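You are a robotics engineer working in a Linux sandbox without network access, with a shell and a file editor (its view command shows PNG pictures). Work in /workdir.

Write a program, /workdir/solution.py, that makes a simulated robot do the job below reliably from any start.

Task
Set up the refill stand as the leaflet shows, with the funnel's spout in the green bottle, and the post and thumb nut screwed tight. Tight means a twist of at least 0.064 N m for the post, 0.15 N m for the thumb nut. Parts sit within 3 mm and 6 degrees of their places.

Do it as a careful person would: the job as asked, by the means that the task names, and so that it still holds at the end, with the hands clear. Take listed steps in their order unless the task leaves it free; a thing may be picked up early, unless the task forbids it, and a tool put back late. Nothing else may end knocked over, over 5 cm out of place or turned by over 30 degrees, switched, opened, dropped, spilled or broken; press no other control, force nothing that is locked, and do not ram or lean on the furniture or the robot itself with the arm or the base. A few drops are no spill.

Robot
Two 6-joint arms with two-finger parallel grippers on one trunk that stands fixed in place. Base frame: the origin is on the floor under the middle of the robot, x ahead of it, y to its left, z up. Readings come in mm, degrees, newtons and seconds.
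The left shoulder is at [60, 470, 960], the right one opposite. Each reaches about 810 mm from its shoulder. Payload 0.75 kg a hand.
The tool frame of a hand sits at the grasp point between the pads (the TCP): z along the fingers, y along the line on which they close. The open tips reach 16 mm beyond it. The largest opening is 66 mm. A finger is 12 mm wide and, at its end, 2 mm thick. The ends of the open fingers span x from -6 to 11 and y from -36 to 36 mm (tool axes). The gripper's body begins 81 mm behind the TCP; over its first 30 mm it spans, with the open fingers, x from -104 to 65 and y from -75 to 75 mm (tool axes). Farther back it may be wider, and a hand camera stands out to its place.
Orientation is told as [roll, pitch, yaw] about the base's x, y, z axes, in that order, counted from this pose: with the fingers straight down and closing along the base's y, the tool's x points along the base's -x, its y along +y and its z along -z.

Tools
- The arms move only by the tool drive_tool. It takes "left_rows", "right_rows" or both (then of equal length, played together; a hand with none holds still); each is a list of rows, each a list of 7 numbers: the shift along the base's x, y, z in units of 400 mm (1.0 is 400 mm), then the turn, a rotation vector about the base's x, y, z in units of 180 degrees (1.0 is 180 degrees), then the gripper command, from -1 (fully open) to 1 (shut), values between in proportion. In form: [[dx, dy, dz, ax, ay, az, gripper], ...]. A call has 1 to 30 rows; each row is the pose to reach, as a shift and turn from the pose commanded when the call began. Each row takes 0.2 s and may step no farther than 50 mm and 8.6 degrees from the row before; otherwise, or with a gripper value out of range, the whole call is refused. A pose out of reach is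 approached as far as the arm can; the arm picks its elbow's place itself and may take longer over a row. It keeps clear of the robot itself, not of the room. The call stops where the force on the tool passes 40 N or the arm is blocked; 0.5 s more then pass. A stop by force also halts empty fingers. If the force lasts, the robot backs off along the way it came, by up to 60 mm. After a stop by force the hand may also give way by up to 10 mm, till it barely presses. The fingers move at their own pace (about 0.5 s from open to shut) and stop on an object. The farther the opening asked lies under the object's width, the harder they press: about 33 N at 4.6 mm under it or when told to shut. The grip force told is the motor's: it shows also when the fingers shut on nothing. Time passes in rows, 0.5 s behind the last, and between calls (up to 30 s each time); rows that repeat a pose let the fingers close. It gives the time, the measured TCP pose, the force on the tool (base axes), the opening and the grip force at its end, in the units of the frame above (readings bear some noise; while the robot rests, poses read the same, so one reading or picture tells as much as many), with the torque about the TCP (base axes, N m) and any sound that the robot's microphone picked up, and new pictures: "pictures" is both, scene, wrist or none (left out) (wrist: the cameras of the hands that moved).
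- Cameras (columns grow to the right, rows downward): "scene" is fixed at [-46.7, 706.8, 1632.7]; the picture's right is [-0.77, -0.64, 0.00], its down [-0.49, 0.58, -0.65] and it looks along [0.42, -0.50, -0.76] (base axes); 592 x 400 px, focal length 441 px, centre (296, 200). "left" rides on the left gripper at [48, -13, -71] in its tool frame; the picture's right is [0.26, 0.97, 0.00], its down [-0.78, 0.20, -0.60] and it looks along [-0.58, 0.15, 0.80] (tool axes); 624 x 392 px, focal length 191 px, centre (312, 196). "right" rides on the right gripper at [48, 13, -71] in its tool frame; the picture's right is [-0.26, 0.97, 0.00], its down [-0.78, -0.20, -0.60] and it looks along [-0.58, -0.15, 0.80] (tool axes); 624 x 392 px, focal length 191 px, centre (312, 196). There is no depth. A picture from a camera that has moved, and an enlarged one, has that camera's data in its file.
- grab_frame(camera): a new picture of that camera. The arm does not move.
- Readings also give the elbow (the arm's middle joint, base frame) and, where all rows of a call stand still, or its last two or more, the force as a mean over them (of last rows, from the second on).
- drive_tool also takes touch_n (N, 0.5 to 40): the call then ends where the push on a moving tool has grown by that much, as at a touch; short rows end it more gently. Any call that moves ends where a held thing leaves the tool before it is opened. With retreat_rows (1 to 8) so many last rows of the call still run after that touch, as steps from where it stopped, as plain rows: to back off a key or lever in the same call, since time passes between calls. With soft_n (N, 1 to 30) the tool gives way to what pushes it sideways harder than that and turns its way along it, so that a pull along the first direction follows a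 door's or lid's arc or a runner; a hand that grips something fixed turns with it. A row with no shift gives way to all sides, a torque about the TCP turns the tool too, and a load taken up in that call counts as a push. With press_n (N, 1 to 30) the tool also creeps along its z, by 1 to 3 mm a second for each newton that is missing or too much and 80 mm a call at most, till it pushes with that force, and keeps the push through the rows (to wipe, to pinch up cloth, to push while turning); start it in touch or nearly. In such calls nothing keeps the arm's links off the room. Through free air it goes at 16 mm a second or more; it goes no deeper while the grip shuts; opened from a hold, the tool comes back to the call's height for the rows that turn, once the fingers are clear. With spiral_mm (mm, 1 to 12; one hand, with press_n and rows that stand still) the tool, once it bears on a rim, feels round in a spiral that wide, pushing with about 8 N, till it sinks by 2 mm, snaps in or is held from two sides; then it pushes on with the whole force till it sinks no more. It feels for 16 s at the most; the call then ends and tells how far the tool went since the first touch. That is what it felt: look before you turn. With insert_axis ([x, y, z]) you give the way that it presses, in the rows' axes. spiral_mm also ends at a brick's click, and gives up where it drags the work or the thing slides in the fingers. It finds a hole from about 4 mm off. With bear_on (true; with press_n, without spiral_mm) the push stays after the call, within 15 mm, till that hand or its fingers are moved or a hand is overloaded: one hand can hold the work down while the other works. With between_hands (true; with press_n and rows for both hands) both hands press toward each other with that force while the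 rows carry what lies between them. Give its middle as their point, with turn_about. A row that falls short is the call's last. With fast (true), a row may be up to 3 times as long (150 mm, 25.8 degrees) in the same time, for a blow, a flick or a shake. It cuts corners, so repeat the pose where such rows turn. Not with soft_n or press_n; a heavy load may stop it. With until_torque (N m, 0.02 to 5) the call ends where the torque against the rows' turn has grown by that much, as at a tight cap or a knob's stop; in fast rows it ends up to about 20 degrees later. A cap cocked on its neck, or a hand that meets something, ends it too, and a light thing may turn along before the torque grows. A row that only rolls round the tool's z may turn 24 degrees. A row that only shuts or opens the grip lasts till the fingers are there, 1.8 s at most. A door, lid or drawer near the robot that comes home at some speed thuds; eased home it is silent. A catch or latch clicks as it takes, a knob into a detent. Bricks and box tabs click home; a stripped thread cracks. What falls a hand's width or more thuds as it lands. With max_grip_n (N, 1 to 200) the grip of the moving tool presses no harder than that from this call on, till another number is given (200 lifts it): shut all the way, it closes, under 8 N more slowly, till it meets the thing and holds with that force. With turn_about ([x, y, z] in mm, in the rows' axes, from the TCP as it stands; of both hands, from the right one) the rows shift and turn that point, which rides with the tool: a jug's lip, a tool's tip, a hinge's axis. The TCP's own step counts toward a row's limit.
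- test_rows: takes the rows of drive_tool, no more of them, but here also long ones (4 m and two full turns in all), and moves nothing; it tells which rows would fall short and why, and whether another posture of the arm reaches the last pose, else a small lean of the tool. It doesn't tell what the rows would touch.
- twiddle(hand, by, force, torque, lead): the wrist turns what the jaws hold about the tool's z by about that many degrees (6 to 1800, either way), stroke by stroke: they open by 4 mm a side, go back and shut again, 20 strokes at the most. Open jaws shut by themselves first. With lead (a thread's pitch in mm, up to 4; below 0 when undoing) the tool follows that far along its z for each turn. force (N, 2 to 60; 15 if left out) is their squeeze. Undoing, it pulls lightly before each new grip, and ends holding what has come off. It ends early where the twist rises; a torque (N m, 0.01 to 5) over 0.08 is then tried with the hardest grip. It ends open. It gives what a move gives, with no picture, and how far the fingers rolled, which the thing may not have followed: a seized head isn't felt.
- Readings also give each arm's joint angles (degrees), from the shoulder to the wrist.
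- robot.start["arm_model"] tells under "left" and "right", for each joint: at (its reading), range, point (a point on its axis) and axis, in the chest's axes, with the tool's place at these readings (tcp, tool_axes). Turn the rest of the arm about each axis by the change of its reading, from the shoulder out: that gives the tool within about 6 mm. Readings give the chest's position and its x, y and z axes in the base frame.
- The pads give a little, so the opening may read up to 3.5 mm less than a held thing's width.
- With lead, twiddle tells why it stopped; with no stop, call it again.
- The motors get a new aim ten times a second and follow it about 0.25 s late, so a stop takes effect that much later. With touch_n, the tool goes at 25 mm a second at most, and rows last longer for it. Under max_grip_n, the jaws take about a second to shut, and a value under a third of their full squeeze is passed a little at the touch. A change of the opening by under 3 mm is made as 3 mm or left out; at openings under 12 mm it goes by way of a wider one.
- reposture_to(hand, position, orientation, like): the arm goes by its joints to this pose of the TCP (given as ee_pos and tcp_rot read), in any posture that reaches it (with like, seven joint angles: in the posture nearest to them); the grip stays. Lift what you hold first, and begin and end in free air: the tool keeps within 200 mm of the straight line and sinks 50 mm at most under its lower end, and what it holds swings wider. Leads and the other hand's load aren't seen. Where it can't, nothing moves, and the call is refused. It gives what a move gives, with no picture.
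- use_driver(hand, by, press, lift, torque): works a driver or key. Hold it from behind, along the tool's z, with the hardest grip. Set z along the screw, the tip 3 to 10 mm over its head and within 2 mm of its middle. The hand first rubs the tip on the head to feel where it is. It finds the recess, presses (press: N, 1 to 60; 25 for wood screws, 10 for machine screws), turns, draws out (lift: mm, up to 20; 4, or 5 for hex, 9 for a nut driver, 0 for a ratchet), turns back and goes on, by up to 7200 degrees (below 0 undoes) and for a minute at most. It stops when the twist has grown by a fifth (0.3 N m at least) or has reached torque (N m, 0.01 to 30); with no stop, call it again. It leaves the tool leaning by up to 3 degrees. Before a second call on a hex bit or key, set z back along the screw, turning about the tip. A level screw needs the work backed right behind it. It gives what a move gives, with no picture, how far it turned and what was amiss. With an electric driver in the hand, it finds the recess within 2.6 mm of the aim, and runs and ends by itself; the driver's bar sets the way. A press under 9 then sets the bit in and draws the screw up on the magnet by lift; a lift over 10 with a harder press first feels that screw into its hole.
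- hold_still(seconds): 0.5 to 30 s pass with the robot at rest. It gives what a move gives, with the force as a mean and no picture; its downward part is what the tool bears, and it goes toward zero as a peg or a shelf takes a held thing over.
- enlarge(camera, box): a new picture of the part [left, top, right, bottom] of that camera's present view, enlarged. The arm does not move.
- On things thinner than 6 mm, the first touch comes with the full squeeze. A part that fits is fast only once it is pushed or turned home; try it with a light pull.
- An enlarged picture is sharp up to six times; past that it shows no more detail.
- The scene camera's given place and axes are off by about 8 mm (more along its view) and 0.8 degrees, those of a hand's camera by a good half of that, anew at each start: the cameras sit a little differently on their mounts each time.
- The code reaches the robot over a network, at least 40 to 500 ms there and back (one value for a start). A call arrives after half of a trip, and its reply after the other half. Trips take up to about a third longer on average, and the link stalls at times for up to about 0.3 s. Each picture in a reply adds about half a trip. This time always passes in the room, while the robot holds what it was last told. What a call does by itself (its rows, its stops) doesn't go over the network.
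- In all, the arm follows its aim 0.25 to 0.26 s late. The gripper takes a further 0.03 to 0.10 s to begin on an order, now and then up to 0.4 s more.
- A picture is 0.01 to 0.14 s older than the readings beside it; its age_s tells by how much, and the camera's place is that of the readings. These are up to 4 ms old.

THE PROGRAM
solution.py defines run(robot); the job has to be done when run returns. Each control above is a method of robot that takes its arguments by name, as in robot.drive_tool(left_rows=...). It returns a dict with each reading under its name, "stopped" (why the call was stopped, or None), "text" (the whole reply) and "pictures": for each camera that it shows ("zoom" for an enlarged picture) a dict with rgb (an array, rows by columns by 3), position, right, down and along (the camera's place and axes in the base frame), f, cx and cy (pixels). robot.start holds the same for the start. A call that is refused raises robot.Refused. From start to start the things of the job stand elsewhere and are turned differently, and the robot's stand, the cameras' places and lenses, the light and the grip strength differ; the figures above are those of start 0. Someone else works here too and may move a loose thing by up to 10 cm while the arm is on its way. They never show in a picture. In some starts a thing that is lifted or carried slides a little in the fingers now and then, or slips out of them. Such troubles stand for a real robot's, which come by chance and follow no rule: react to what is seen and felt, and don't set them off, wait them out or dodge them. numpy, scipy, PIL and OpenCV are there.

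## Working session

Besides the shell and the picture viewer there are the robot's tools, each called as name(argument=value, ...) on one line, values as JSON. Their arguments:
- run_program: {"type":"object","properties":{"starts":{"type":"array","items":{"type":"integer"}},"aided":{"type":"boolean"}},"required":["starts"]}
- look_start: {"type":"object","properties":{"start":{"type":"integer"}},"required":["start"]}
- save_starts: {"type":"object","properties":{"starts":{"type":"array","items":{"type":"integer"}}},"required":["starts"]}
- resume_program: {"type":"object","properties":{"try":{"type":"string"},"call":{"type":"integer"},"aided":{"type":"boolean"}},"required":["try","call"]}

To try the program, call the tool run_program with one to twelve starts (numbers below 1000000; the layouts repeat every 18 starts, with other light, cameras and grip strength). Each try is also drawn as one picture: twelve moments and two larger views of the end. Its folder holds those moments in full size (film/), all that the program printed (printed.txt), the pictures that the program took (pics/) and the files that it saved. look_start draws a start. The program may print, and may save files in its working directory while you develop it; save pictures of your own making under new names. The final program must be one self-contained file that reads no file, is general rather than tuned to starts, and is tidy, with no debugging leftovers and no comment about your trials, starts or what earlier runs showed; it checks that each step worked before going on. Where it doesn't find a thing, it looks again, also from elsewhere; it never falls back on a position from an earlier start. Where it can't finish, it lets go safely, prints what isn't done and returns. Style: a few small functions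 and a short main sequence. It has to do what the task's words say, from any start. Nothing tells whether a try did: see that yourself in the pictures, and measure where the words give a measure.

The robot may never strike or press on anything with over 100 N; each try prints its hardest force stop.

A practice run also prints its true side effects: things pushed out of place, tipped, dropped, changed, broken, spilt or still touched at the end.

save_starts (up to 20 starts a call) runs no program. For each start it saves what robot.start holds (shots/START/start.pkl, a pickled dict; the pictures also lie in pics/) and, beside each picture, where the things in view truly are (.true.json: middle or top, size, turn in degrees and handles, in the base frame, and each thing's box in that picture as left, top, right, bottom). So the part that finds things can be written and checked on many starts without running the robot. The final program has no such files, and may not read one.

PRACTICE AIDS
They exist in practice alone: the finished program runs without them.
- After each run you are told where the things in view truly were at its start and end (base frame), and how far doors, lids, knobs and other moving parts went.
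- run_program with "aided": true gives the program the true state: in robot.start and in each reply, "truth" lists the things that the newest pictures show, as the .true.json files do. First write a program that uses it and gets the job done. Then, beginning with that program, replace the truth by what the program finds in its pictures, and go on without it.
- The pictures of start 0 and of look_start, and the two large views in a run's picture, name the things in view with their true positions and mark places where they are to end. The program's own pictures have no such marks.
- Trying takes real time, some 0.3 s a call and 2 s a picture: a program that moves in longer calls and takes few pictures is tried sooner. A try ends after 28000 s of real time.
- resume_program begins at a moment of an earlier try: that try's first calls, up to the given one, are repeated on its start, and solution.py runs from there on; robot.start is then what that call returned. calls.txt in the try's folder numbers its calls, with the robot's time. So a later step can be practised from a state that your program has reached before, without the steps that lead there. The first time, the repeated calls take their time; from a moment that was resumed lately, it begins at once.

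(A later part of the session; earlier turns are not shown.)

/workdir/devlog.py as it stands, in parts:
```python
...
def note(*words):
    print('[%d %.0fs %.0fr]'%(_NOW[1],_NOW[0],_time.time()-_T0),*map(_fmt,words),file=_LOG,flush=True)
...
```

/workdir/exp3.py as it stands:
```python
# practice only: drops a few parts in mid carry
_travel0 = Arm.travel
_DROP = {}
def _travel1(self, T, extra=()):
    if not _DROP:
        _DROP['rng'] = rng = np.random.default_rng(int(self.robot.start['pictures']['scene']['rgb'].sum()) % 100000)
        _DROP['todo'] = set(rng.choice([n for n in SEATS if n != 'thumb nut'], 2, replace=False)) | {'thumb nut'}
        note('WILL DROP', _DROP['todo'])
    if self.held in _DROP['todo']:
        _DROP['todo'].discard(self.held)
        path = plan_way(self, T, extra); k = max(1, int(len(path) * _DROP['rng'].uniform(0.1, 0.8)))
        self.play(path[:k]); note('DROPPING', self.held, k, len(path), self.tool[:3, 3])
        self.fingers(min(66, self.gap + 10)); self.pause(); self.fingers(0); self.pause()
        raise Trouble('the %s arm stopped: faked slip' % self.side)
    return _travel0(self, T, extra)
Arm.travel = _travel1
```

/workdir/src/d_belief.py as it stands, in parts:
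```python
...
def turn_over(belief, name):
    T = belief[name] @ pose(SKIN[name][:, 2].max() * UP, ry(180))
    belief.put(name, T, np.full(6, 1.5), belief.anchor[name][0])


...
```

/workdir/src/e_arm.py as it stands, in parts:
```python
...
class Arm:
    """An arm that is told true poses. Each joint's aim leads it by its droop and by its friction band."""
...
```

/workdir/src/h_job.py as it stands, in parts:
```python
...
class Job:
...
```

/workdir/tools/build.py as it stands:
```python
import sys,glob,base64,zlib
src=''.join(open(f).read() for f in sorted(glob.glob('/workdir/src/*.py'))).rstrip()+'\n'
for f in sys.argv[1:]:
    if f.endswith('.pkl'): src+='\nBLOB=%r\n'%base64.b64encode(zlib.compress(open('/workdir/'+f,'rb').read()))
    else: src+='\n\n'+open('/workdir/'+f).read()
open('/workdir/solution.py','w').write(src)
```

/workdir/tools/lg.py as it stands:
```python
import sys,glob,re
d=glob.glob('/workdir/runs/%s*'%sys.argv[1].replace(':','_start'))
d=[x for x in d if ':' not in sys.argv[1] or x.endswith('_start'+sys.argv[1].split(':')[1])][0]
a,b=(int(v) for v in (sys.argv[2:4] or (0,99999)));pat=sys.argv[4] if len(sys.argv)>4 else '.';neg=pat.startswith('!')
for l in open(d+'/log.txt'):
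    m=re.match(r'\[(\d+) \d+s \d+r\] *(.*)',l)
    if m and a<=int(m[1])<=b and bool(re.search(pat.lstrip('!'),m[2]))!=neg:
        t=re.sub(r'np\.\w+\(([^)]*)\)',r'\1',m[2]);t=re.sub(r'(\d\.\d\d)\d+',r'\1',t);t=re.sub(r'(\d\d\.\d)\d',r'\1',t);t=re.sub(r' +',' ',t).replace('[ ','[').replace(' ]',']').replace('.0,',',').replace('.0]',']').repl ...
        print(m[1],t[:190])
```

```bash
cd /workdir; for f in runs/056*/log.txt; do grep -h -A12 "plan thumb nut.*relay" $f | grep "plan thumb\|in hand" | cut -d']' -f2- | sed 's/np.float64([0-9.-]*), //' | tr '\n' ';' | sed 's/  */ /g'; echo; done | grep .; cat > exp4.py <<'EOF'
_keep = _travel1
def _travel2(self, T, extra=()):
    if not _DROP:
        _DROP['rng'] = rng = np.random.default_rng(int(self.robot.start['pictures']['scene']['rgb'].sum()) % 100000 + 7)
        _DROP['todo'] = {'ring arm', str(rng.choice(['post', 'funnel', 'strainer', 'lid']))}
    return _keep(self, T, extra)
Arm.travel = _travel2
_mount0 = Job.mount
def _mount1(self, name):
    if name == 'thumb nut' and not getattr(self, 'faked', 0):
        self.faked = 1; turn_over(self.belief, name); note('FAKED FLIP')
    _mount0(self, name)
Job.mount = _mount1
EOF
python3 tools/build.py devlog.py exp3.py exp4.py; python3 -m pyflakes src/h_job.py 2>/dev/null | grep -v undefined | head -3
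```

```text
 plan thumb nut ('left') 30.00 28 relay; plan thumb nut ('right') 180.00 28 None; in hand [ 1.91 -0.24 10.33] [0.06 0. 1. ] 26.80;
 plan thumb nut ('left') 60.00 28 relay; plan thumb nut ('right') 180.00 28 None; in hand [ 1.95 -0.1 10.81] [-0. -0.01 1. ] 26.50;
```

run_program(starts=[154,155,156,157,158,159,160,161,162,164], aided=true)

```text
start 154: the program ran to its end; ended at 1446 s after 698 calls; force stops 0; side effects: none; picture: runs/059_start154/film.png
truly, at the start (base frame, mm): stand foot middle [343.0, -21.0, 765.0], turned 15.0 degrees; spacer sleeve middle [421.0, -332.0, 815.0], turned -87.0 degrees; ring arm middle [345.0, -280.0, 771.0], turned -87.0 degrees; bottle cup middle [249.0, 330.0, 768.0], turned -94.0 degrees; refill bottle middle [352.0, 340.0, 802.0], turned -177.0 degrees; funnel middle [415.0, 158.0, 792.0], turned -30.0 degrees; strainer middle [294.0, 185.0, 766.0], turned -35.0 degrees; funnel lid middle [308.0, 268.0, 770.0], turned -94.0 degrees; post middle [416.0, -232.0, 839.0], turned -87.0 degrees; thumb nut middle [275.0, -214.0, 763.0], turned -10.0 degrees; post board middle [353.0, -280.0, 775.0], turned -87.0 degrees; funnel board middle [312.0, 267.0, 781.0], turned -94.0 degrees; refill stand leaflet middle [597.0, 216.0, 883.0], turned -93.0 degrees; crumpled wet wipe middle [594.0, -176.0, 762.0], its own corners [[528.0, -137.0, 778.0], [560.0, -213.0, 753.0], [630.0, -230.0, 770.0], [619.0, -133.0, 753.0]], 54% lying open; fresh wet wipe middle [640.0, -291.0, 760.0], its own corners [[564.0, -272.0, 760.0], [565.0, -310.0, 760.0], [715.0, -310.0, 760.0], [714.0, -272.0, 760.0]], 65% lying open; pack of wet wipes middle [640.0, -292.0, 759.0]
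truly, at the end (base frame, mm): stand foot middle [335.0, -27.0, 765.0], turned 45.0 degrees; spacer sleeve middle [422.0, -332.0, 815.0], turned -88.0 degrees; ring arm middle [346.0, -279.0, 771.0], turned -88.0 degrees; bottle cup middle [249.0, 330.0, 768.0], turned -94.0 degrees; refill bottle middle [352.0, 340.0, 802.0], turned -177.0 degrees; funnel middle [415.0, 158.0, 792.0], turned -30.0 degrees; strainer middle [294.0, 185.0, 766.0], turned -35.0 degrees; funnel lid middle [308.0, 268.0, 770.0], turned -94.0 degrees; post middle [182.0, 89.0, 756.0], turned -61.0 degrees; thumb nut middle [277.0, -213.0, 763.0], turned -11.0 degrees; funnel board middle [312.0, 267.0, 781.0], turned -94.0 degrees; post board middle [355.0, -280.0, 775.0], turned -88.0 degrees
truly, parts that move: hand lotion flip lid turns from 0 (shut) to 150 (open) degrees: -0 at the start, -0 to -0 on the way, -0 at the end; foot talc flip lid turns from 0 (shut) to 150 (open) degrees: -0 at the start, -0 to -0 on the way, -0 at the end
Trying again: the right arm stopped: faked slip.
Trying again: the post does not go in.
Trying again: the post does not go in.
Trying again: the post is not where it was.
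Trying again: the post is not where it was.
Trying again: no hand can bring the post to its place.
Trying again: no hand can bring the post to its place.
Trying again: no hand can bring the post to its place.
Trying again: no hand can bring the post to its place.
Trying again: no hand can bring the post to its place.
Trying again: no hand can bring the post to its place.
Trying again: no hand can bring the post to its place.
Trying again: no hand can bring the post to its place.
Trying again: no hand can bring the post to its place.
Not done: mount the post, screw the post, mount the sleeve, mount the cup, mount the bottle, mount the ring arm, mount the thumb nut, screw the thumb nut, mount the funnel, mount the strainer, mount the lid, inspect the stand.

start 155: the program ran to its end; ended at 2244 s after 1317 calls; force stops 0; side effects: none; picture: runs/059_start155/film.png
truly, at the start (base frame, mm): stand foot middle [392.0, -102.0, 765.0], turned 153.0 degrees; spacer sleeve middle [409.0, -439.0, 815.0], turned -89.0 degrees; ring arm middle [287.0, -303.0, 771.0], turned -150.0 degrees; bottle cup middle [286.0, 213.0, 768.0], turned -117.0 degrees; refill bottle middle [412.0, 193.0, 802.0], turned 23.0 degrees; funnel middle [465.0, 121.0, 772.0], turned -82.0 degrees; strainer middle [246.0, 56.0, 766.0], turned -73.0 degrees; funnel lid middle [343.0, 100.0, 770.0], turned 10.0 degrees; post middle [408.0, -339.0, 839.0], turned -89.0 degrees; thumb nut middle [456.0, -386.0, 761.0], turned -113.0 degrees; funnel board middle [320.0, 126.0, 781.0], turned -85.0 degrees; post board middle [343.0, -385.0, 775.0], turned -89.0 degrees; refill stand leaflet middle [610.0, 52.0, 883.0], turned -89.0 degrees; crumpled wet wipe middle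 [594.0, -276.0, 762.0], its own corners [[528.0, -237.0, 778.0], [560.0, -313.0, 753.0], [630.0, -330.0, 770.0], [619.0, -233.0, 753.0]], 54% lying open; fresh wet wipe middle [640.0, -391.0, 760.0], its own corners [[564.0, -372.0, 760.0], [565.0, -410.0, 760.0], [715.0, -410.0, 760.0], [714.0, -372.0, 760.0]], 65% lying open; pack of wet wipes middle [640.0, -392.0, 759.0]
truly, at the end (base frame, mm): stand foot middle [394.0, -107.0, 765.0], turned 150.0 degrees; spacer sleeve middle [438.0, -132.0, 825.0], turned -151.0 degrees; ring arm middle [400.0, -111.0, 899.0], turned 150.0 degrees; bottle cup middle [370.0, -93.0, 772.0], turned -60.0 degrees; refill bottle middle [371.0, -93.0, 810.0], turned 33.0 degrees; funnel middle [370.0, -94.0, 886.0], turned -83.0 degrees; strainer middle [370.0, -94.0, 928.0], turned 33.0 degrees; funnel lid middle [370.0, -94.0, 946.0], turned -64.0 degrees; post middle [437.0, -132.0, 849.0], turned -106.0 degrees; thumb nut middle [437.0, -132.0, 921.0], turned 31.0 degrees; post board middle [343.0, -385.0, 775.0], turned -89.0 degrees
Trying again: the right arm stopped: faked slip.
Trying again: the right arm stopped in row 7 (right hand): the held thing left the tool.
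Trying again: the right arm stopped in row 7 (right hand): the held thing left the tool.
Trying again: the thumb nut is not tight.
Trying again: the left arm stopped: faked slip.
The stand is set up.

start 156: the program ran to its end; ended at 3369 s after 1397 calls; force stops 0; side effects: rf nut on the floor; picture: runs/059_start156/film.png
truly, at the start (base frame, mm): stand foot middle [434.0, -105.0, 765.0], turned -158.0 degrees; spacer sleeve middle [478.0, -406.0, 815.0], turned -102.0 degrees; ring arm middle [418.0, -336.0, 771.0], turned -102.0 degrees; bottle cup middle [352.0, 227.0, 768.0], turned -85.0 degrees; refill bottle middle [465.0, 273.0, 802.0], turned 30.0 degrees; funnel middle [510.0, 165.0, 798.0], turned -63.0 degrees; strainer middle [408.0, 70.0, 766.0], turned 128.0 degrees; funnel lid middle [421.0, 175.0, 770.0], turned -85.0 degrees; post middle [499.0, -309.0, 839.0], turned -102.0 degrees; thumb nut middle [338.0, -347.0, 763.0], turned -129.0 degrees; post board middle [426.0, -338.0, 775.0], turned -102.0 degrees; funnel board middle [425.0, 175.0, 781.0], turned -85.0 degrees; crumpled wet wipe middle [694.0, -226.0, 762.0], its own corners [[628.0, -187.0, 778.0], [660.0, -263.0, 753.0], [730.0, -280.0, 770.0], [719.0, -183.0, 753.0]], 54% lying open
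truly, at the end (base frame, mm): stand foot middle [404.0, -132.0, 765.0], turned 168.0 degrees; spacer sleeve middle [454.0, -142.0, 825.0], turned -143.0 degrees; ring arm middle [411.0, -134.0, 898.0], turned 168.0 degrees; bottle cup middle [377.0, -126.0, 772.0], turned -41.0 degrees; refill bottle middle [377.0, -126.0, 810.0], turned 45.0 degrees; funnel middle [510.0, 165.0, 798.0], turned -63.0 degrees; strainer middle [408.0, 70.0, 766.0], turned 128.0 degrees; funnel lid middle [421.0, 175.0, 770.0], turned -85.0 degrees; post middle [453.0, -142.0, 849.0], turned 52.0 degrees; post board middle [426.0, -339.0, 775.0], turned -103.0 degrees
Trying again: the right arm stopped: faked slip.
Trying again: the thumb nut does not sit right.
Trying again: the thumb nut is not found.
Trying again: the thumb nut is not found.
Trying again: the thumb nut is not found.
Trying again: the thumb nut is not found.
Trying again: the thumb nut is not found.
Trying again: the thumb nut is not found.
Trying again: the thumb nut is not found.
Trying again: the thumb nut is not found.
Trying again: the thumb nut is not found.
Trying again: the thumb nut is not found.
Trying again: the thumb nut is not found.
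Trying again: the thumb nut is not found.
Trying again: the thumb nut is not found.
Not done: mount the thumb nut, screw the thumb nut, mount the funnel, mount the strainer, mount the lid, inspect the stand.

start 157: the program ran to its end; ended at 3618 s after 2202 calls; force stops 0; side effects: rf lid on the floor; picture: runs/059_start157/film.png
truly, at the start (base frame, mm): stand foot middle [477.0, -136.0, 765.0], turned -70.0 degrees; spacer sleeve middle [511.0, -402.0, 815.0], turned -85.0 degrees; ring arm middle [444.0, -447.0, 771.0], turned 101.0 degrees; bottle cup middle [383.0, 210.0, 768.0], turned 119.0 degrees; refill bottle middle [604.0, 197.0, 769.0], turned 103.0 degrees; funnel middle [547.0, 23.0, 798.0], turned 141.0 degrees; strainer middle [456.0, 12.0, 766.0], turned -26.0 degrees; funnel lid middle [476.0, 111.0, 770.0], turned 84.0 degrees; post middle [501.0, -303.0, 839.0], turned -85.0 degrees; thumb nut middle [377.0, -461.0, 761.0], turned -39.0 degrees; funnel board middle [452.0, 121.0, 781.0], turned -89.0 degrees; post board middle [441.0, -354.0, 775.0], turned -85.0 degrees; refill stand leaflet middle [737.0, 95.0, 883.0], turned -97.0 degrees; crumpled wet wipe middle [694.0, -276.0, 762.0], its own corners [[628.0, -237.0, 778.0], [660.0, -313.0, 753.0], [730.0, -330.0, 770.0], [719.0, -233.0, 753.0]], 54% lying open
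truly, at the end (base frame, mm): stand foot middle [403.0, -119.0, 765.0], turned 62.0 degrees; spacer sleeve middle [379.0, -164.0, 825.0], turned -147.0 degrees; ring arm middle [400.0, -126.0, 899.0], turned 62.0 degrees; bottle cup middle [417.0, -94.0, 772.0], turned -177.0 degrees; refill bottle middle [417.0, -94.0, 810.0], turned 6.0 degrees; funnel middle [416.0, -96.0, 886.0], turned 123.0 degrees; strainer middle [416.0, -96.0, 928.0], turned -81.0 degrees; funnel lid middle [-1288.0, 2016.0, 14.0], turned 34.0 degrees; thumb nut middle [380.0, -164.0, 921.0], turned 42.0 degrees; post board middle [441.0, -354.0, 775.0], turned -85.0 degrees
truly, parts that move: foot talc flip lid turns from 0 (shut) to 150 (open) degrees: -0 at the start, -0 to -0 on the way, -0 at the end
Trying again: the foot is not where it was.
Trying again: the right arm stopped: faked slip.
Trying again: the thumb nut does not go in.
Trying again: the thumb nut does not go in.
Trying again: the left arm stopped: faked slip.
Trying again: the lid is not found.
Trying again: the lid is not found.
Trying again: the lid is not found.
Trying again: the lid is not found.
Trying again: the lid is not found.
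Trying again: the lid is not found.
Trying again: the lid is not found.
Trying again: the lid is not found.
Trying again: the lid is not found.
Trying again: the lid is not found.
Trying again: the lid is not found.
Trying again: the lid is not found.
Trying again: the lid is not found.
Not done: mount the lid, inspect the stand.

start 158: the program ran to its end; ended at 2445 s after 1604 calls; force stops 0; side effects: none; picture: runs/059_start158/film.png
truly, at the start (base frame, mm): stand foot middle [426.0, -71.0, 765.0], turned -89.0 degrees; spacer sleeve middle [398.0, -397.0, 815.0], turned -94.0 degrees; ring arm middle [327.0, -257.0, 771.0], turned 22.0 degrees; bottle cup middle [266.0, 199.0, 768.0], turned -74.0 degrees; refill bottle middle [412.0, 262.0, 802.0], turned -107.0 degrees; funnel middle [464.0, 108.0, 798.0], turned -170.0 degrees; strainer middle [372.0, 83.0, 766.0], turned 66.0 degrees; funnel lid middle [344.0, 161.0, 770.0], turned -74.0 degrees; post middle [405.0, -298.0, 839.0], turned -94.0 degrees; thumb nut middle [448.0, -319.0, 762.0], turned 169.0 degrees; funnel board middle [347.0, 162.0, 781.0], turned -74.0 degrees; post board middle [337.0, -338.0, 775.0], turned -94.0 degrees; refill stand leaflet middle [626.0, 133.0, 883.0], turned -87.0 degrees; crumpled wet wipe middle [594.0, -226.0, 762.0], its own corners [[528.0, -187.0, 778.0], [560.0, -263.0, 753.0], [630.0, -280.0, 770.0], [619.0, -183.0, 753.0]], 54% lying open; fresh wet wipe middle [640.0, -341.0, 760.0], its own corners [[564.0, -322.0, 760.0], [565.0, -360.0, 760.0], [715.0, -360.0, 760.0], [714.0, -322.0, 760.0]], 65% lying open; pack of wet wipes middle [640.0, -342.0, 759.0]
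truly, at the end (base frame, mm): stand foot middle [375.0, -136.0, 765.0], turned 177.0 degrees; spacer sleeve middle [425.0, -139.0, 825.0], turned 85.0 degrees; ring arm middle [381.0, -136.0, 899.0], turned 176.0 degrees; bottle cup middle [347.0, -135.0, 772.0], turned -46.0 degrees; refill bottle middle [348.0, -136.0, 810.0], turned 134.0 degrees; funnel middle [347.0, -134.0, 886.0], turned 63.0 degrees; strainer middle [348.0, -134.0, 928.0], turned 102.0 degrees; funnel lid middle [348.0, -134.0, 946.0], turned 141.0 degrees; post middle [425.0, -138.0, 849.0], turned -29.0 degrees; thumb nut middle [425.0, -138.0, 921.0], turned 101.0 degrees; post board middle [337.0, -338.0, 775.0], turned -94.0 degrees; funnel board middle [346.0, 159.0, 781.0], turned -75.0 degrees
truly, parts that move: foot talc flip lid turns from 0 (shut) to 150 (open) degrees: -0 at the start, -0 to -0 on the way, -0 at the end
Trying again: the right arm stopped: faked slip.
Trying again: the right arm stopped: faked slip.
Trying again: the thumb nut is not tight.
Trying again: something is in the way of the right hand.
Trying again: something is in the way of the right hand.
The stand is set up.

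start 159: the program ran to its end; ended at 1433 s after 1073 calls; force stops 0; side effects: none; picture: runs/059_start159/film.png
truly, at the start (base frame, mm): stand foot middle [389.0, 40.0, 765.0], turned 19.0 degrees; spacer sleeve middle [420.0, -274.0, 815.0], turned -82.0 degrees; ring arm middle [359.0, -191.0, 771.0], turned -82.0 degrees; bottle cup middle [300.0, 332.0, 768.0], turned -98.0 degrees; refill bottle middle [424.0, 348.0, 802.0], turned 23.0 degrees; funnel middle [468.0, 206.0, 771.0], turned 119.0 degrees; strainer middle [281.0, 165.0, 766.0], turned -76.0 degrees; funnel lid middle [380.0, 267.0, 770.0], turned -102.0 degrees; post middle [406.0, -175.0, 839.0], turned -82.0 degrees; thumb nut middle [359.0, -294.0, 763.0], turned -44.0 degrees; funnel board middle [359.0, 264.0, 781.0], turned -98.0 degrees; post board middle [348.0, -228.0, 775.0], turned -82.0 degrees; refill stand leaflet middle [645.0, 198.0, 883.0], turned -93.0 degrees; crumpled wet wipe middle [594.0, -126.0, 762.0], its own corners [[528.0, -87.0, 778.0], [560.0, -163.0, 753.0], [630.0, -180.0, 770.0], [619.0, -83.0, 753.0]], 54% lying open; fresh wet wipe middle [640.0, -241.0, 760.0], its own corners [[564.0, -222.0, 760.0], [565.0, -260.0, 760.0], [715.0, -260.0, 760.0], [714.0, -222.0, 760.0]], 65% lying open; pack of wet wipes middle [640.0, -242.0, 759.0]
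truly, at the end (base frame, mm): stand foot middle [380.0, -7.0, 765.0], turned 41.0 degrees; spacer sleeve middle [342.0, -40.0, 825.0], turned -41.0 degrees; ring arm middle [375.0, -12.0, 899.0], turned 40.0 degrees; bottle cup middle [402.0, 11.0, 772.0], turned 98.0 degrees; refill bottle middle [401.0, 11.0, 810.0], turned -94.0 degrees; funnel middle [402.0, 11.0, 886.0], turned 1.0 degrees; strainer middle [402.0, 10.0, 928.0], turned 72.0 degrees; funnel lid middle [401.0, 11.0, 946.0], turned -28.0 degrees; post middle [342.0, -40.0, 849.0], turned -101.0 degrees; thumb nut middle [342.0, -40.0, 921.0], turned 100.0 degrees; funnel board middle [358.0, 265.0, 781.0], turned -98.0 degrees; post board middle [348.0, -229.0, 775.0], turned -82.0 degrees
Trying again: the right arm stopped: faked slip.
Trying again: the right arm stopped: faked slip.
The stand is set up.

start 160: the program ran to its end; ended at 1615 s after 1073 calls; force stops 0; side effects: none; picture: runs/059_start160/film.png
truly, at the start (base frame, mm): stand foot middle [378.0, -69.0, 765.0], turned 17.0 degrees; spacer sleeve middle [417.0, -333.0, 815.0], turned -90.0 degrees; ring arm middle [352.0, -247.0, 771.0], turned -91.0 degrees; bottle cup middle [331.0, 291.0, 766.0], turned 8.0 degrees; refill bottle middle [421.0, 15.0, 780.0], turned -165.0 degrees; funnel middle [271.0, 170.0, 798.0], turned -2.0 degrees; strainer middle [295.0, 59.0, 765.0], turned -109.0 degrees; funnel lid middle [423.0, 258.0, 770.0], turned 71.0 degrees; post middle [416.0, -233.0, 839.0], turned -90.0 degrees; thumb nut middle [341.0, -342.0, 763.0], turned -27.0 degrees; post board middle [352.0, -279.0, 775.0], turned -90.0 degrees; funnel board middle [350.0, 175.0, 781.0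], turned -90.0 degrees; crumpled wet wipe middle [594.0, -226.0, 762.0], its own corners [[528.0, -187.0, 778.0], [560.0, -263.0, 753.0], [630.0, -280.0, 770.0], [619.0, -183.0, 753.0]], 54% lying open; refill stand leaflet middle [663.0, 68.0, 883.0], turned -90.0 degrees
truly, at the end (base frame, mm): stand foot middle [365.0, -62.0, 765.0], turned 46.0 degrees; spacer sleeve middle [330.0, -99.0, 825.0], turned 46.0 degrees; ring arm middle [360.0, -68.0, 899.0], turned 45.0 degrees; bottle cup middle [384.0, -42.0, 772.0], turned 175.0 degrees; refill bottle middle [385.0, -43.0, 810.0], turned -47.0 degrees; funnel middle [385.0, -43.0, 886.0], turned -59.0 degrees; strainer middle [386.0, -42.0, 928.0], turned -75.0 degrees; funnel lid middle [386.0, -43.0, 946.0], turned 113.0 degrees; post middle [330.0, -98.0, 849.0], turned 106.0 degrees; thumb nut middle [330.0, -98.0, 921.0], turned -14.0 degrees; post board middle [351.0, -279.0, 775.0], turned -90.0 degrees; funnel board middle [350.0, 175.0, 781.0], turned -90.0 degrees
Trying again: the right arm stopped: faked slip.
Trying again: the right arm stopped: faked slip.
The stand is set up.

start 161: the program ran to its end; ended at 2112 s after 1295 calls; force stops 0; side effects: none; picture: runs/059_start161/film.png
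truly, at the start (base frame, mm): stand foot middle [436.0, -14.0, 765.0], turned -23.0 degrees; spacer sleeve middle [448.0, -311.0, 815.0], turned -99.0 degrees; ring arm middle [315.0, -341.0, 770.0], turned -29.0 degrees; bottle cup middle [323.0, 316.0, 768.0], turned 81.0 degrees; refill bottle middle [459.0, 305.0, 802.0], turned -105.0 degrees; funnel middle [507.0, 165.0, 770.0], turned -106.0 degrees; strainer middle [352.0, 115.0, 766.0], turned 110.0 degrees; funnel lid middle [378.0, 225.0, 770.0], turned -88.0 degrees; post middle [464.0, -213.0, 839.0], turned -99.0 degrees; thumb nut middle [512.0, -189.0, 762.0], turned -86.0 degrees; post board middle [392.0, -247.0, 775.0], turned -99.0 degrees; funnel board middle [382.0, 225.0, 781.0], turned -88.0 degrees; refill stand leaflet middle [692.0, 123.0, 883.0], turned -91.0 degrees; crumpled wet wipe middle [644.0, -176.0, 762.0], its own corners [[578.0, -137.0, 778.0], [610.0, -213.0, 753.0], [680.0, -230.0, 770.0], [669.0, -133.0, 753.0]], 54% lying open
truly, at the end (base frame, mm): stand foot middle [361.0, -15.0, 765.0], turned 45.0 degrees; spacer sleeve middle [326.0, -50.0, 825.0], turned 71.0 degrees; ring arm middle [356.0, -20.0, 899.0], turned 45.0 degrees; bottle cup middle [380.0, 6.0, 772.0], turned -80.0 degrees; refill bottle middle [380.0, 6.0, 810.0], turned 54.0 degrees; funnel middle [381.0, 4.0, 886.0], turned -149.0 degrees; strainer middle [361.0, 154.0, 766.0], turned -122.0 degrees; funnel lid middle [378.0, 225.0, 770.0], turned -88.0 degrees; thumb nut middle [326.0, -50.0, 921.0], turned 128.0 degrees; post board middle [392.0, -247.0, 775.0], turned -99.0 degrees; funnel board middle [382.0, 225.0, 781.0], turned -88.0 degrees
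Trying again: the ring arm is not where it was.
Trying again: the right arm stopped: faked slip.
Trying again: the left arm stopped: faked slip.
Trying again: the strainer is not gripped.
Trying again: the strainer is not where it was.
Trying again: the strainer is not where it was.
Trying again: the strainer is not where it was.
Trying again: the strainer is not where it was.
Trying again: the strainer is not where it was.
Trying again: the strainer is not where it was.
Trying again: the strainer is not where it was.
Trying again: the strainer is not where it was.
Trying again: the strainer is not where it was.
Trying again: the strainer is the other way up.
Trying again: the strainer is the other way up.
Trying again: the strainer is not where it was.
Not done: mount the strainer, mount the lid, inspect the stand.

start 162: the program ran to its end; ended at 1624 s after 1169 calls; force stops 0; side effects: none; picture: runs/059_start162/film.png
truly, at the start (base frame, mm): stand foot middle [476.0, -77.0, 765.0], turned -34.0 degrees; spacer sleeve middle [511.0, -396.0, 815.0], turned -101.0 degrees; ring arm middle [440.0, -267.0, 771.0], turned -13.0 degrees; bottle cup middle [358.0, 284.0, 767.0], turned 124.0 degrees; refill bottle middle [444.0, 252.0, 802.0], turned 10.0 degrees; funnel middle [495.0, 86.0, 798.0], turned 38.0 degrees; strainer middle [523.0, 261.0, 766.0], turned 59.0 degrees; funnel lid middle [364.0, 83.0, 770.0], turned -75.0 degrees; post middle [531.0, -298.0, 839.0], turned -101.0 degrees; thumb nut middle [350.0, -367.0, 763.0], turned 123.0 degrees; post board middle [458.0, -330.0, 775.0], turned -101.0 degrees; funnel board middle [446.0, 177.0, 781.0], turned -85.0 degrees
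truly, at the end (base frame, mm): stand foot middle [421.0, -76.0, 765.0], turned 46.0 degrees; spacer sleeve middle [386.0, -112.0, 825.0], turned 36.0 degrees; ring arm middle [417.0, -81.0, 899.0], turned 46.0 degrees; bottle cup middle [441.0, -56.0, 772.0], turned 5.0 degrees; refill bottle middle [441.0, -57.0, 810.0], turned -172.0 degrees; funnel middle [441.0, -56.0, 886.0], turned -3.0 degrees; strainer middle [440.0, -55.0, 928.0], turned 109.0 degrees; funnel lid middle [440.0, -55.0, 946.0], turned -16.0 degrees; post middle [386.0, -112.0, 849.0], turned 76.0 degrees; thumb nut middle [386.0, -112.0, 921.0], turned 133.0 degrees; post board middle [458.0, -330.0, 775.0], turned -101.0 degrees
truly, parts that move: hand lotion flip lid turns from 0 (shut) to 150 (open) degrees: -0 at the start, -0 to -0 on the way, -0 at the end
Trying again: the right arm stopped: faked slip.
Trying again: the right arm stopped: faked slip.
The stand is set up.

start 164: the program ran to its end; ended at 1664 s after 1057 calls; force stops 0; side effects: none; picture: runs/059_start164/film.png
truly, at the start (base frame, mm): stand foot middle [392.0, -19.0, 765.0], turned -180.0 degrees; spacer sleeve middle [480.0, -275.0, 815.0], turned -87.0 degrees; ring arm middle [342.0, -280.0, 771.0], turned 99.0 degrees; bottle cup middle [326.0, 374.0, 768.0], turned -87.0 degrees; refill bottle middle [400.0, 364.0, 802.0], turned -177.0 degrees; funnel middle [472.0, 256.0, 798.0], turned 82.0 degrees; strainer middle [317.0, 188.0, 766.0], turned -34.0 degrees; funnel lid middle [483.0, 159.0, 769.0], turned -29.0 degrees; post middle [476.0, -175.0, 839.0], turned -87.0 degrees; thumb nut middle [316.0, -175.0, 763.0], turned -110.0 degrees; post board middle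 [413.0, -223.0, 775.0], turned -87.0 degrees; funnel board middle [377.0, 273.0, 781.0], turned -93.0 degrees; crumpled wet wipe middle [644.0, -126.0, 762.0], its own corners [[578.0, -87.0, 778.0], [610.0, -163.0, 753.0], [680.0, -180.0, 770.0], [669.0, -83.0, 753.0]], 54% lying open
truly, at the end (base frame, mm): stand foot middle [344.0, -57.0, 765.0], turned 163.0 degrees; spacer sleeve middle [392.0, -72.0, 825.0], turned 46.0 degrees; ring arm middle [350.0, -59.0, 899.0], turned 163.0 degrees; bottle cup middle [317.0, -50.0, 772.0], turned 167.0 degrees; refill bottle middle [317.0, -50.0, 810.0], turned -161.0 degrees; funnel middle [317.0, -49.0, 886.0], turned -127.0 degrees; strainer middle [318.0, -50.0, 928.0], turned -102.0 degrees; funnel lid middle [318.0, -50.0, 946.0], turned -63.0 degrees; post middle [391.0, -72.0, 849.0], turned -149.0 degrees; thumb nut middle [391.0, -72.0, 921.0], turned 155.0 degrees; funnel board middle [377.0, 273.0, 781.0], turned -93.0 degrees; post board middle [412.0, -225.0, 775.0], turned -88.0 degrees
truly, parts that move: spray bottle trigger turns from 0 (shut) to 20 (open) degrees: -0 at the start, -0 to -0 on the way, -0 at the end; elbow rub flip lid turns from 0 (shut) to 150 (open) degrees: -0 at the start, -0 to -0 on the way, -0 at the end; night lotion flip lid turns from 0 (shut) to 150 (open) degrees: -0 at the start, -0 to -0 on the way, -0 at the end; hand lotion flip lid turns from 0 (shut) to 150 (open) degrees: -0 at the start, -0 to -0 on the way, -0 at the end
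Trying again: the right arm stopped: faked slip.
Trying again: the left arm stopped: faked slip.
The stand is set up.
```

```bash
cd /workdir; cp old/final_v11.py solution.py; mkdir -p old/src_v12a; cp src/*.py old/src_v12a/; export OMP_NUM_THREADS=1; for s in 155 156 157 158; do echo "== $s"; a=$(grep "FAKED" runs/059_start$s/log.txt | sed 's/^\[\([0-9]*\).*/\1/'); python3 tools/lg.py 059:$s $a 9999 'plan thumb|sits thumb|seen|TROUBLE|twist|STEP .* funnel' | awk '/STEP/{exit}1' | head -42 | cut -c1-80 | sed 's/thumb nut//' | tr '\n' ';'; echo; done
```

```text
== 155
481 sits  [-145.6 209.6 -153.2] 162.3 42.7;481 plan  (5.86, 'left') 45.0 28 relay;481 plan  (4.43, 'right') 165.0 28 None;501 TROUBLE the right arm stopped in row 7 (right hand): the held thing left the;518 sits  [-139.2 211.5 -166.3] 19.8 -141.3;518 plan  (11.6, 'right') 20.0 28 None;556 seen [-1.81 -0.05 -6.62] 1.28;562 sits  [-0.7 0.42 -5.87] 2.29 150.1;562 plan  (3.95, 'left') 45.0 28 relay;562 plan  (2.73, 'right') 180.0 28 None;577 TROUBLE the right arm stopped in row 7 (right hand): the held thing left the;594 sits  [-0.63 0.88 -5.86] 1.92 1.55;842 plan  (3.75, 'left') 45.0 28 relay;842 plan  (2.74, 'right') 180.0 28 None;915 seen [-2.5 1.3 0.8] 0.45;921 sits  [-1.99 1.13 0.66] 0.45 14.0;921 TROUBLE the  is not tight None;1115 twist [0. 0.09 0.15 0.18 0.2 0.23 0.24 0.21 0.28 0.32];
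== 156
625 sits  [70.8 224.1 -149.4] 178.7 153.5;625 plan  (8.47, 'left') 60.0 28 relay;625 plan  (3.48, 'right') 180.0 28 None;691 seen [-1.91 -3.16 7.93] 2.59;710 seen [-0.06 2.41 13.3] 2.91;727 seen [1.56 -2.52 12.6] 5.03;746 seen [-0.25 1.34 13.9] 1.40;762 seen [-2.32 1.33 14.6] 4.56;777 seen [4.38 -2.1 12.4] 6.84;799 seen [-0.83 3.24 6.54] 1.30;805 sits  [36.3 -34.2 8.72] 5.45 -29.1;805 TROUBLE the  does not sit right thumb nut;853 TROUBLE the  is not found thumb nut;898 TROUBLE the  is not found thumb nut;943 TROUBLE the  is not found thumb nut;988 TROUBLE the  is not found thumb nut;1033 TROUBLE the  is not found thumb nut;1078 TROUBLE the  is not found thumb nut;1123 TROUBLE the  is not found thumb nut;1168 TROUBLE the  is not found thumb nut;1213 TROUBLE the  is not found thumb nut;1258 TROUBLE the  is not found thumb nut;1303 TROUBLE the  is not found thumb nut;1348 TROUBLE the  is not found thumb nut;1393 TROUBLE the  is not found thumb nut;
== 157
733 sits  [-268.3 -136.4 -155.1] 158.6 36.7;733 plan  (4.27, 'left') 45.0 28 relay;733 plan  (3.27, 'right') 180.0 28 None;800 seen [0.02 0.09 12.2] 1.70;819 seen [1.94 -0.42 12.1] 0.59;832 seen [-1.16 -0.43 11.9] 0.57;847 seen [1.33 0.4 12.] 0.96;866 seen [-1.07 0.32 11.9] 0.78;878 seen [-2.26 -1.5 11.3] 5.45;896 seen [-0.26 0.77 11.6] 2.15;915 seen [-0.21 2.25 11.6] 1.94;915 TROUBLE the  does not go in None;941 seen [-0.78 -0.56 11.7] 1.30;958 seen [1.74 0.93 11.7] 1.43;974 seen [-0.59 -1.27 11.7] 0.70;984 seen [-0.36 -0.52 11.8] 0.33;998 seen [-0.26 -1.06 11.8] 1.08;1018 seen [-2.24 -0.78 -1.22] 2.83;1024 sits  [-1.46 -0.84 -5.23] 1.06 130.0;1024 plan  (3.70, 'left') 45.0 28 relay;1024 plan  (2.82, 'right') 180.0 28 None;1088 seen [2.35 -0.94 12.2] 2.21;1098 seen [-3.65 -0.4 12.1] 2.02;1115 seen [1.41 -0.63 12.2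] 0.50;1131 seen [-2.92 1.42 11.9] 1.94;1150 seen [2. -0.03 12] 1.50;1164 seen [-0.44 1.27 12.1] 1.44;1180 seen [1.29 -1.75 12] 0.44;1194 seen [-0.6 0.31 12] 0.99;1194 TROUBLE the  does not go in None;1218 seen [0.48 -0.48 0.3] 0.53;1234 sits  [289.3 155.6 -162] 2.09 12.0;1234 plan  (23.9, 'left') 45.0 28 None;1274 seen [0.49 0.97 12.1] 0.93;1290 seen [1.98 -0.21 12.1] 1.74;1304 seen [-1.54 -1.37 1.54] 0.98;1310 sits  [-1.3 -1.13 1.58] 0.63 22.2;1481 twist [0. 0.18 0.14 0.13 0.16 0.25 0.19 0.18 0.45];
== 158
773 sits  [-28.5 182.1 -152.5] 158.0 19.0;773 plan  (5.72, 'left') 45.0 28 relay;773 plan  (3.80, 'right') 150.0 28 None;837 seen [1.24 2.19 10.5] 1.59;858 seen [-0.56 -0.53 0.34] 0.16;864 sits  [-2.56 2.71 2.16] 4.52 0.51;1107 plan  (3.71, 'left') 45.0 28 relay;1107 plan  (2.71, 'right') 180.0 28 None;1171 seen [-1.31 1.58 1.05] 0.50;1177 sits  [-1.03 1.18 0.85] 0.46 -39.2;1177 TROUBLE the  is not tight None;1367 twist [0. 0.11 0.08 0.28 0.33];
```

```bash
cd /workdir; python3 tools/lg.py 059:154 50 520 'DROP|TROUBLE|post err|plan|seen|in hand' | head -40 | cut -c1-100; echo; a=$(grep "DROPPING strainer" runs/059_start161/log.txt | sed 's/^\[\([0-9]*\).*/\1/'); python3 tools/lg.py 059:161 $a 9999 'DROP|TROUBLE|strainer err|find|FLIP' | head -24 | cut -c1-110
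```

```text
67 seen [356.8 -54.8 748.8] 35.4
96 seen [329.6 -24.1 748.9] 45.7
97 plan post (5.65, 'right') 0.00 12 None
115 in hand [-0.19 -0.3 122.5] [0.01 -0. -1.] 11.2
116 DROPPING post 1 7 [403.0 -203.9 943.5]
120 TROUBLE the right arm stopped: faked slip None
152 post err [-2.5 2.81 1.49] tilt 90.0/90 yaw -143.4/36.0 [444, -240, 762] @ 152
152 plan post (36.4, 'right') 90.0 12 None
168 in hand [87.0 0.28 17.] [-1. -0. -0.] 11.2
189 seen [-0.11 0.82 48.3] 0.95
200 seen [0.17 0.07 48.8] 0.57
212 seen [-1.32 1.67 48.3] 1.79
228 seen [-2.67 0.53 49] 0.70
244 seen [0.11 -0.77 48.3] 1.14
255 seen [-1.66 -0.05 47.6] 0.70
271 seen [-1.88 0.97 46.6] 0.51
283 seen [0.62 -0.63 46.9] 1.04
283 TROUBLE the post does not go in None
303 seen [-1.84 -0.36 48.4] 0.83
316 seen [0.91 0.66 48.8] 0.13
332 seen [-1.53 0.8 48.9] 1.31
349 seen [-1.79 0.51 49.6] 0.87
365 seen [2.03 1.38 50.5] 2.54
381 seen [-1.82 -0.81 50.3] 2.66
397 seen [-1.04 -0.25 50.1] 0.69
413 seen [-0.88 2.95 50.1] 2.60
413 post err [-6.83 5.21 5.2] tilt 2.7/4 yaw -75.4/11.0 [420, -232, 884] @ 413
413 TROUBLE the post does not go in None
435 post err [-18.5 17.6 2.25] tilt 89.3/90 yaw -147.4/36.0 [448, -242, 762] @ 435
435 plan post (15.5, 'right') 60.0 12 None
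440 TROUBLE the post is not where it was post
455 post err [-18.1 19.5 3.88] tilt 91.9/90 yaw -141.1/36.0 [448, -242, 762] @ 455
455 plan post (15, 'right') 60.0 12 None
476 in hand [94.1 0.45 65.7] [-0.88 -0.01 -0.47] 11.2
496 seen [-3.18 -7.6 19.7] 4.90
512 seen [11.9 -1.61 19.8] 11.7

1048 DROPPING strainer 5 14 [351.2 99.1 980.7]
1052 TROUBLE the left arm stopped: faked slip None
1068 FLIPPED strainer -14.0 6.96
1068 find strainer 0.62
1068 strainer err [-3.61 -0.7 3.43] tilt 177.9/180 yaw -163.1/-122.0 [361, 154, 766] @ 1068
1080 TROUBLE the strainer is not gripped strainer
1094 FLIPPED strainer 8.62 22.8
1094 find strainer 0.66
1094 strainer err [-3.22 -0.17 -3.08] tilt 6.4/180 yaw -5.9/-122.0 [361, 154, 766] @ 1094
1098 TROUBLE the strainer is not where it was strainer
1111 find strainer 0.66
1111 strainer err [-3.93 -0.31 0.2] tilt 0.2/180 yaw 14.0/-122.0 [361, 154, 766] @ 1111
1115 TROUBLE the strainer is not where it was strainer
1128 find strainer 0.68
1128 strainer err [-3.91 -0.23 0.21] tilt 0.1/180 yaw 5.5/-122.0 [361, 154, 766] @ 1128
1132 TROUBLE the strainer is not where it was strainer
1145 find strainer 0.69
1145 strainer err [-3.97 0.09 0.25] tilt 0.2/180 yaw 6.6/-122.0 [361, 154, 766] @ 1145
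1149 TROUBLE the strainer is not where it was strainer
1162 find strainer 0.68
1162 strainer err [-3.91 0.17 0.22] tilt 0.1/180 yaw 2.9/-122.0 [361, 154, 766] @ 1162
1166 TROUBLE the strainer is not where it was strainer
1179 find strainer 0.70
1179 strainer err [-3.95 0.05 0.23] tilt 0.2/180 yaw -1.5/-122.0 [361, 154, 766] @ 1179
```

```bash
cd /workdir; ls; wc -l src/*.py solution.py; cmp solution.py old/final_v11.py && echo same_as_v11; cat tools/final.py; cat tools/sub.py
```

```text
colours.pkl
dev.py
devlog.py
e.py
exp.py
exp2.py
exp3.py
exp4.py
fitted.pkl
map.pkl
mounts.pkl
old
pics
runs
shots
slides.pkl
solution.py
src
start0
t.py
t1.py
t10.py
t11.py
t2.py
t20.py
t21.py
t22.py
t23.py
t24.py
t25.py
t26.py
t27.py
t28.py
t29.py
t3.py
t30.py
t31.py
t32.py
t33.py
t34.py
t4.py
t40.py
t41.py
t42.py
t43.py
t44.py
t45.py
t46.py
t47.py
t48.py
t49.py
t5.py
t50.py
t51.py
t52.py
t53.py
t54.py
t55.py
t56.py
t57.py
t58.py
t59.py
t6.py
t60.py
t61.py
t62.py
t63.py
t64.py
t65.py
t66.py
t67.py
t68.py
t69.py
t7.py
t70.py
t71.py
t72.py
t73.py
t74.py
t75.py
t76.py
t77.py
t78.py
t79.py
t8.py
t80.py
t81.py
t82.py
t83.py
t84.py
t85.py
t86.py
t87.py
t88.py
t89.py
t9.py
t90.py
t91.py
t92.py
tools
v
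   156 src/a_kin.py
    70 src/b_shapes.py
   181 src/c_vision.py
   244 src/d_belief.py
   211 src/e_arm.py
   251 src/f_find.py
   260 src/g_plan.py
   118 src/g_push.py
   590 src/h_job.py
  2026 solution.py
  4107 total
same_as_v11
"""builds the tidy solution.py (no notes)"""
import ast,glob,re,sys
src=''.join(open(f).read() for f in sorted(glob.glob('/workdir/src/*.py'))).rstrip()+'\n'
src=src.replace("def note(*words):\n    pass\n\n\n","")
tree=ast.parse(src);drop=set()
for n in ast.walk(tree):
    if isinstance(n,ast.Expr) and isinstance(n.value,ast.Call) and getattr(n.value.func,'id','')=='note':
        drop|=set(range(n.lineno,n.end_lineno+1))
src=''.join(l for i,l in enumerate(src.splitlines(True),1) if i not in drop)
src=src.replace("except self.robot.Refused as refusal:\n            self.sent,","except self.robot.Refused:\n            self.sent,")
tree=ast.parse(src)
assert 'note' not in src and 'traceback' not in src
# unused names
for f in ast.walk(tree):
    if isinstance(f,ast.FunctionDef):
        st={n.id for n in ast.walk(f) if isinstance(n,ast.Name) and isinstance(n.ctx,ast.Store)}|{a.arg for a in f.args.args}|{h.name for h in ast.walk(f) if isinstance(h,ast.ExceptHandler) and h.name}
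        ld={n.id for n in ast.walk(f) if isinstance(n,ast.Name) and isinstance(n.ctx,ast.Load)}
        un=st-ld-{'_','self'}
        if un: print('unused in',f.name,un)
words=re.findall(r'\w+',src)
for n in ast.walk(tree):
    if isinstance(n,(ast.FunctionDef,ast.ClassDef)) and words.count(n.name)<2 and not n.name.startswith('__'): print('unused def',n.name)
for n in tree.body:
    if isinstance(n,ast.Assign):
        for t in ast.walk(n):
            if isinstance(t,ast.Name) and isinstance(t.ctx,ast.Store) and words.count(t.id)<2: print('unused const',t.id)
for i,l in enumerate(src.splitlines(),1):
    if len(l)>125: print('long',i,len(l),l.strip()[:60])
out=sys.argv[1] if len(sys.argv)>1 else '/workdir/solution.py'
open(out,'w').write(src);print(len(src.splitlines()),'lines',len(src),'chars')
def sub(f,a,b,n=1):
    f=f if '/' in f or f.endswith('.py') else [g for g in __import__('glob').glob('/workdir/src/%s*'%f)][0]
    s=open(f).read();assert a in s,(f,a);open(f,'w').write(s.replace(a,b,n))
```

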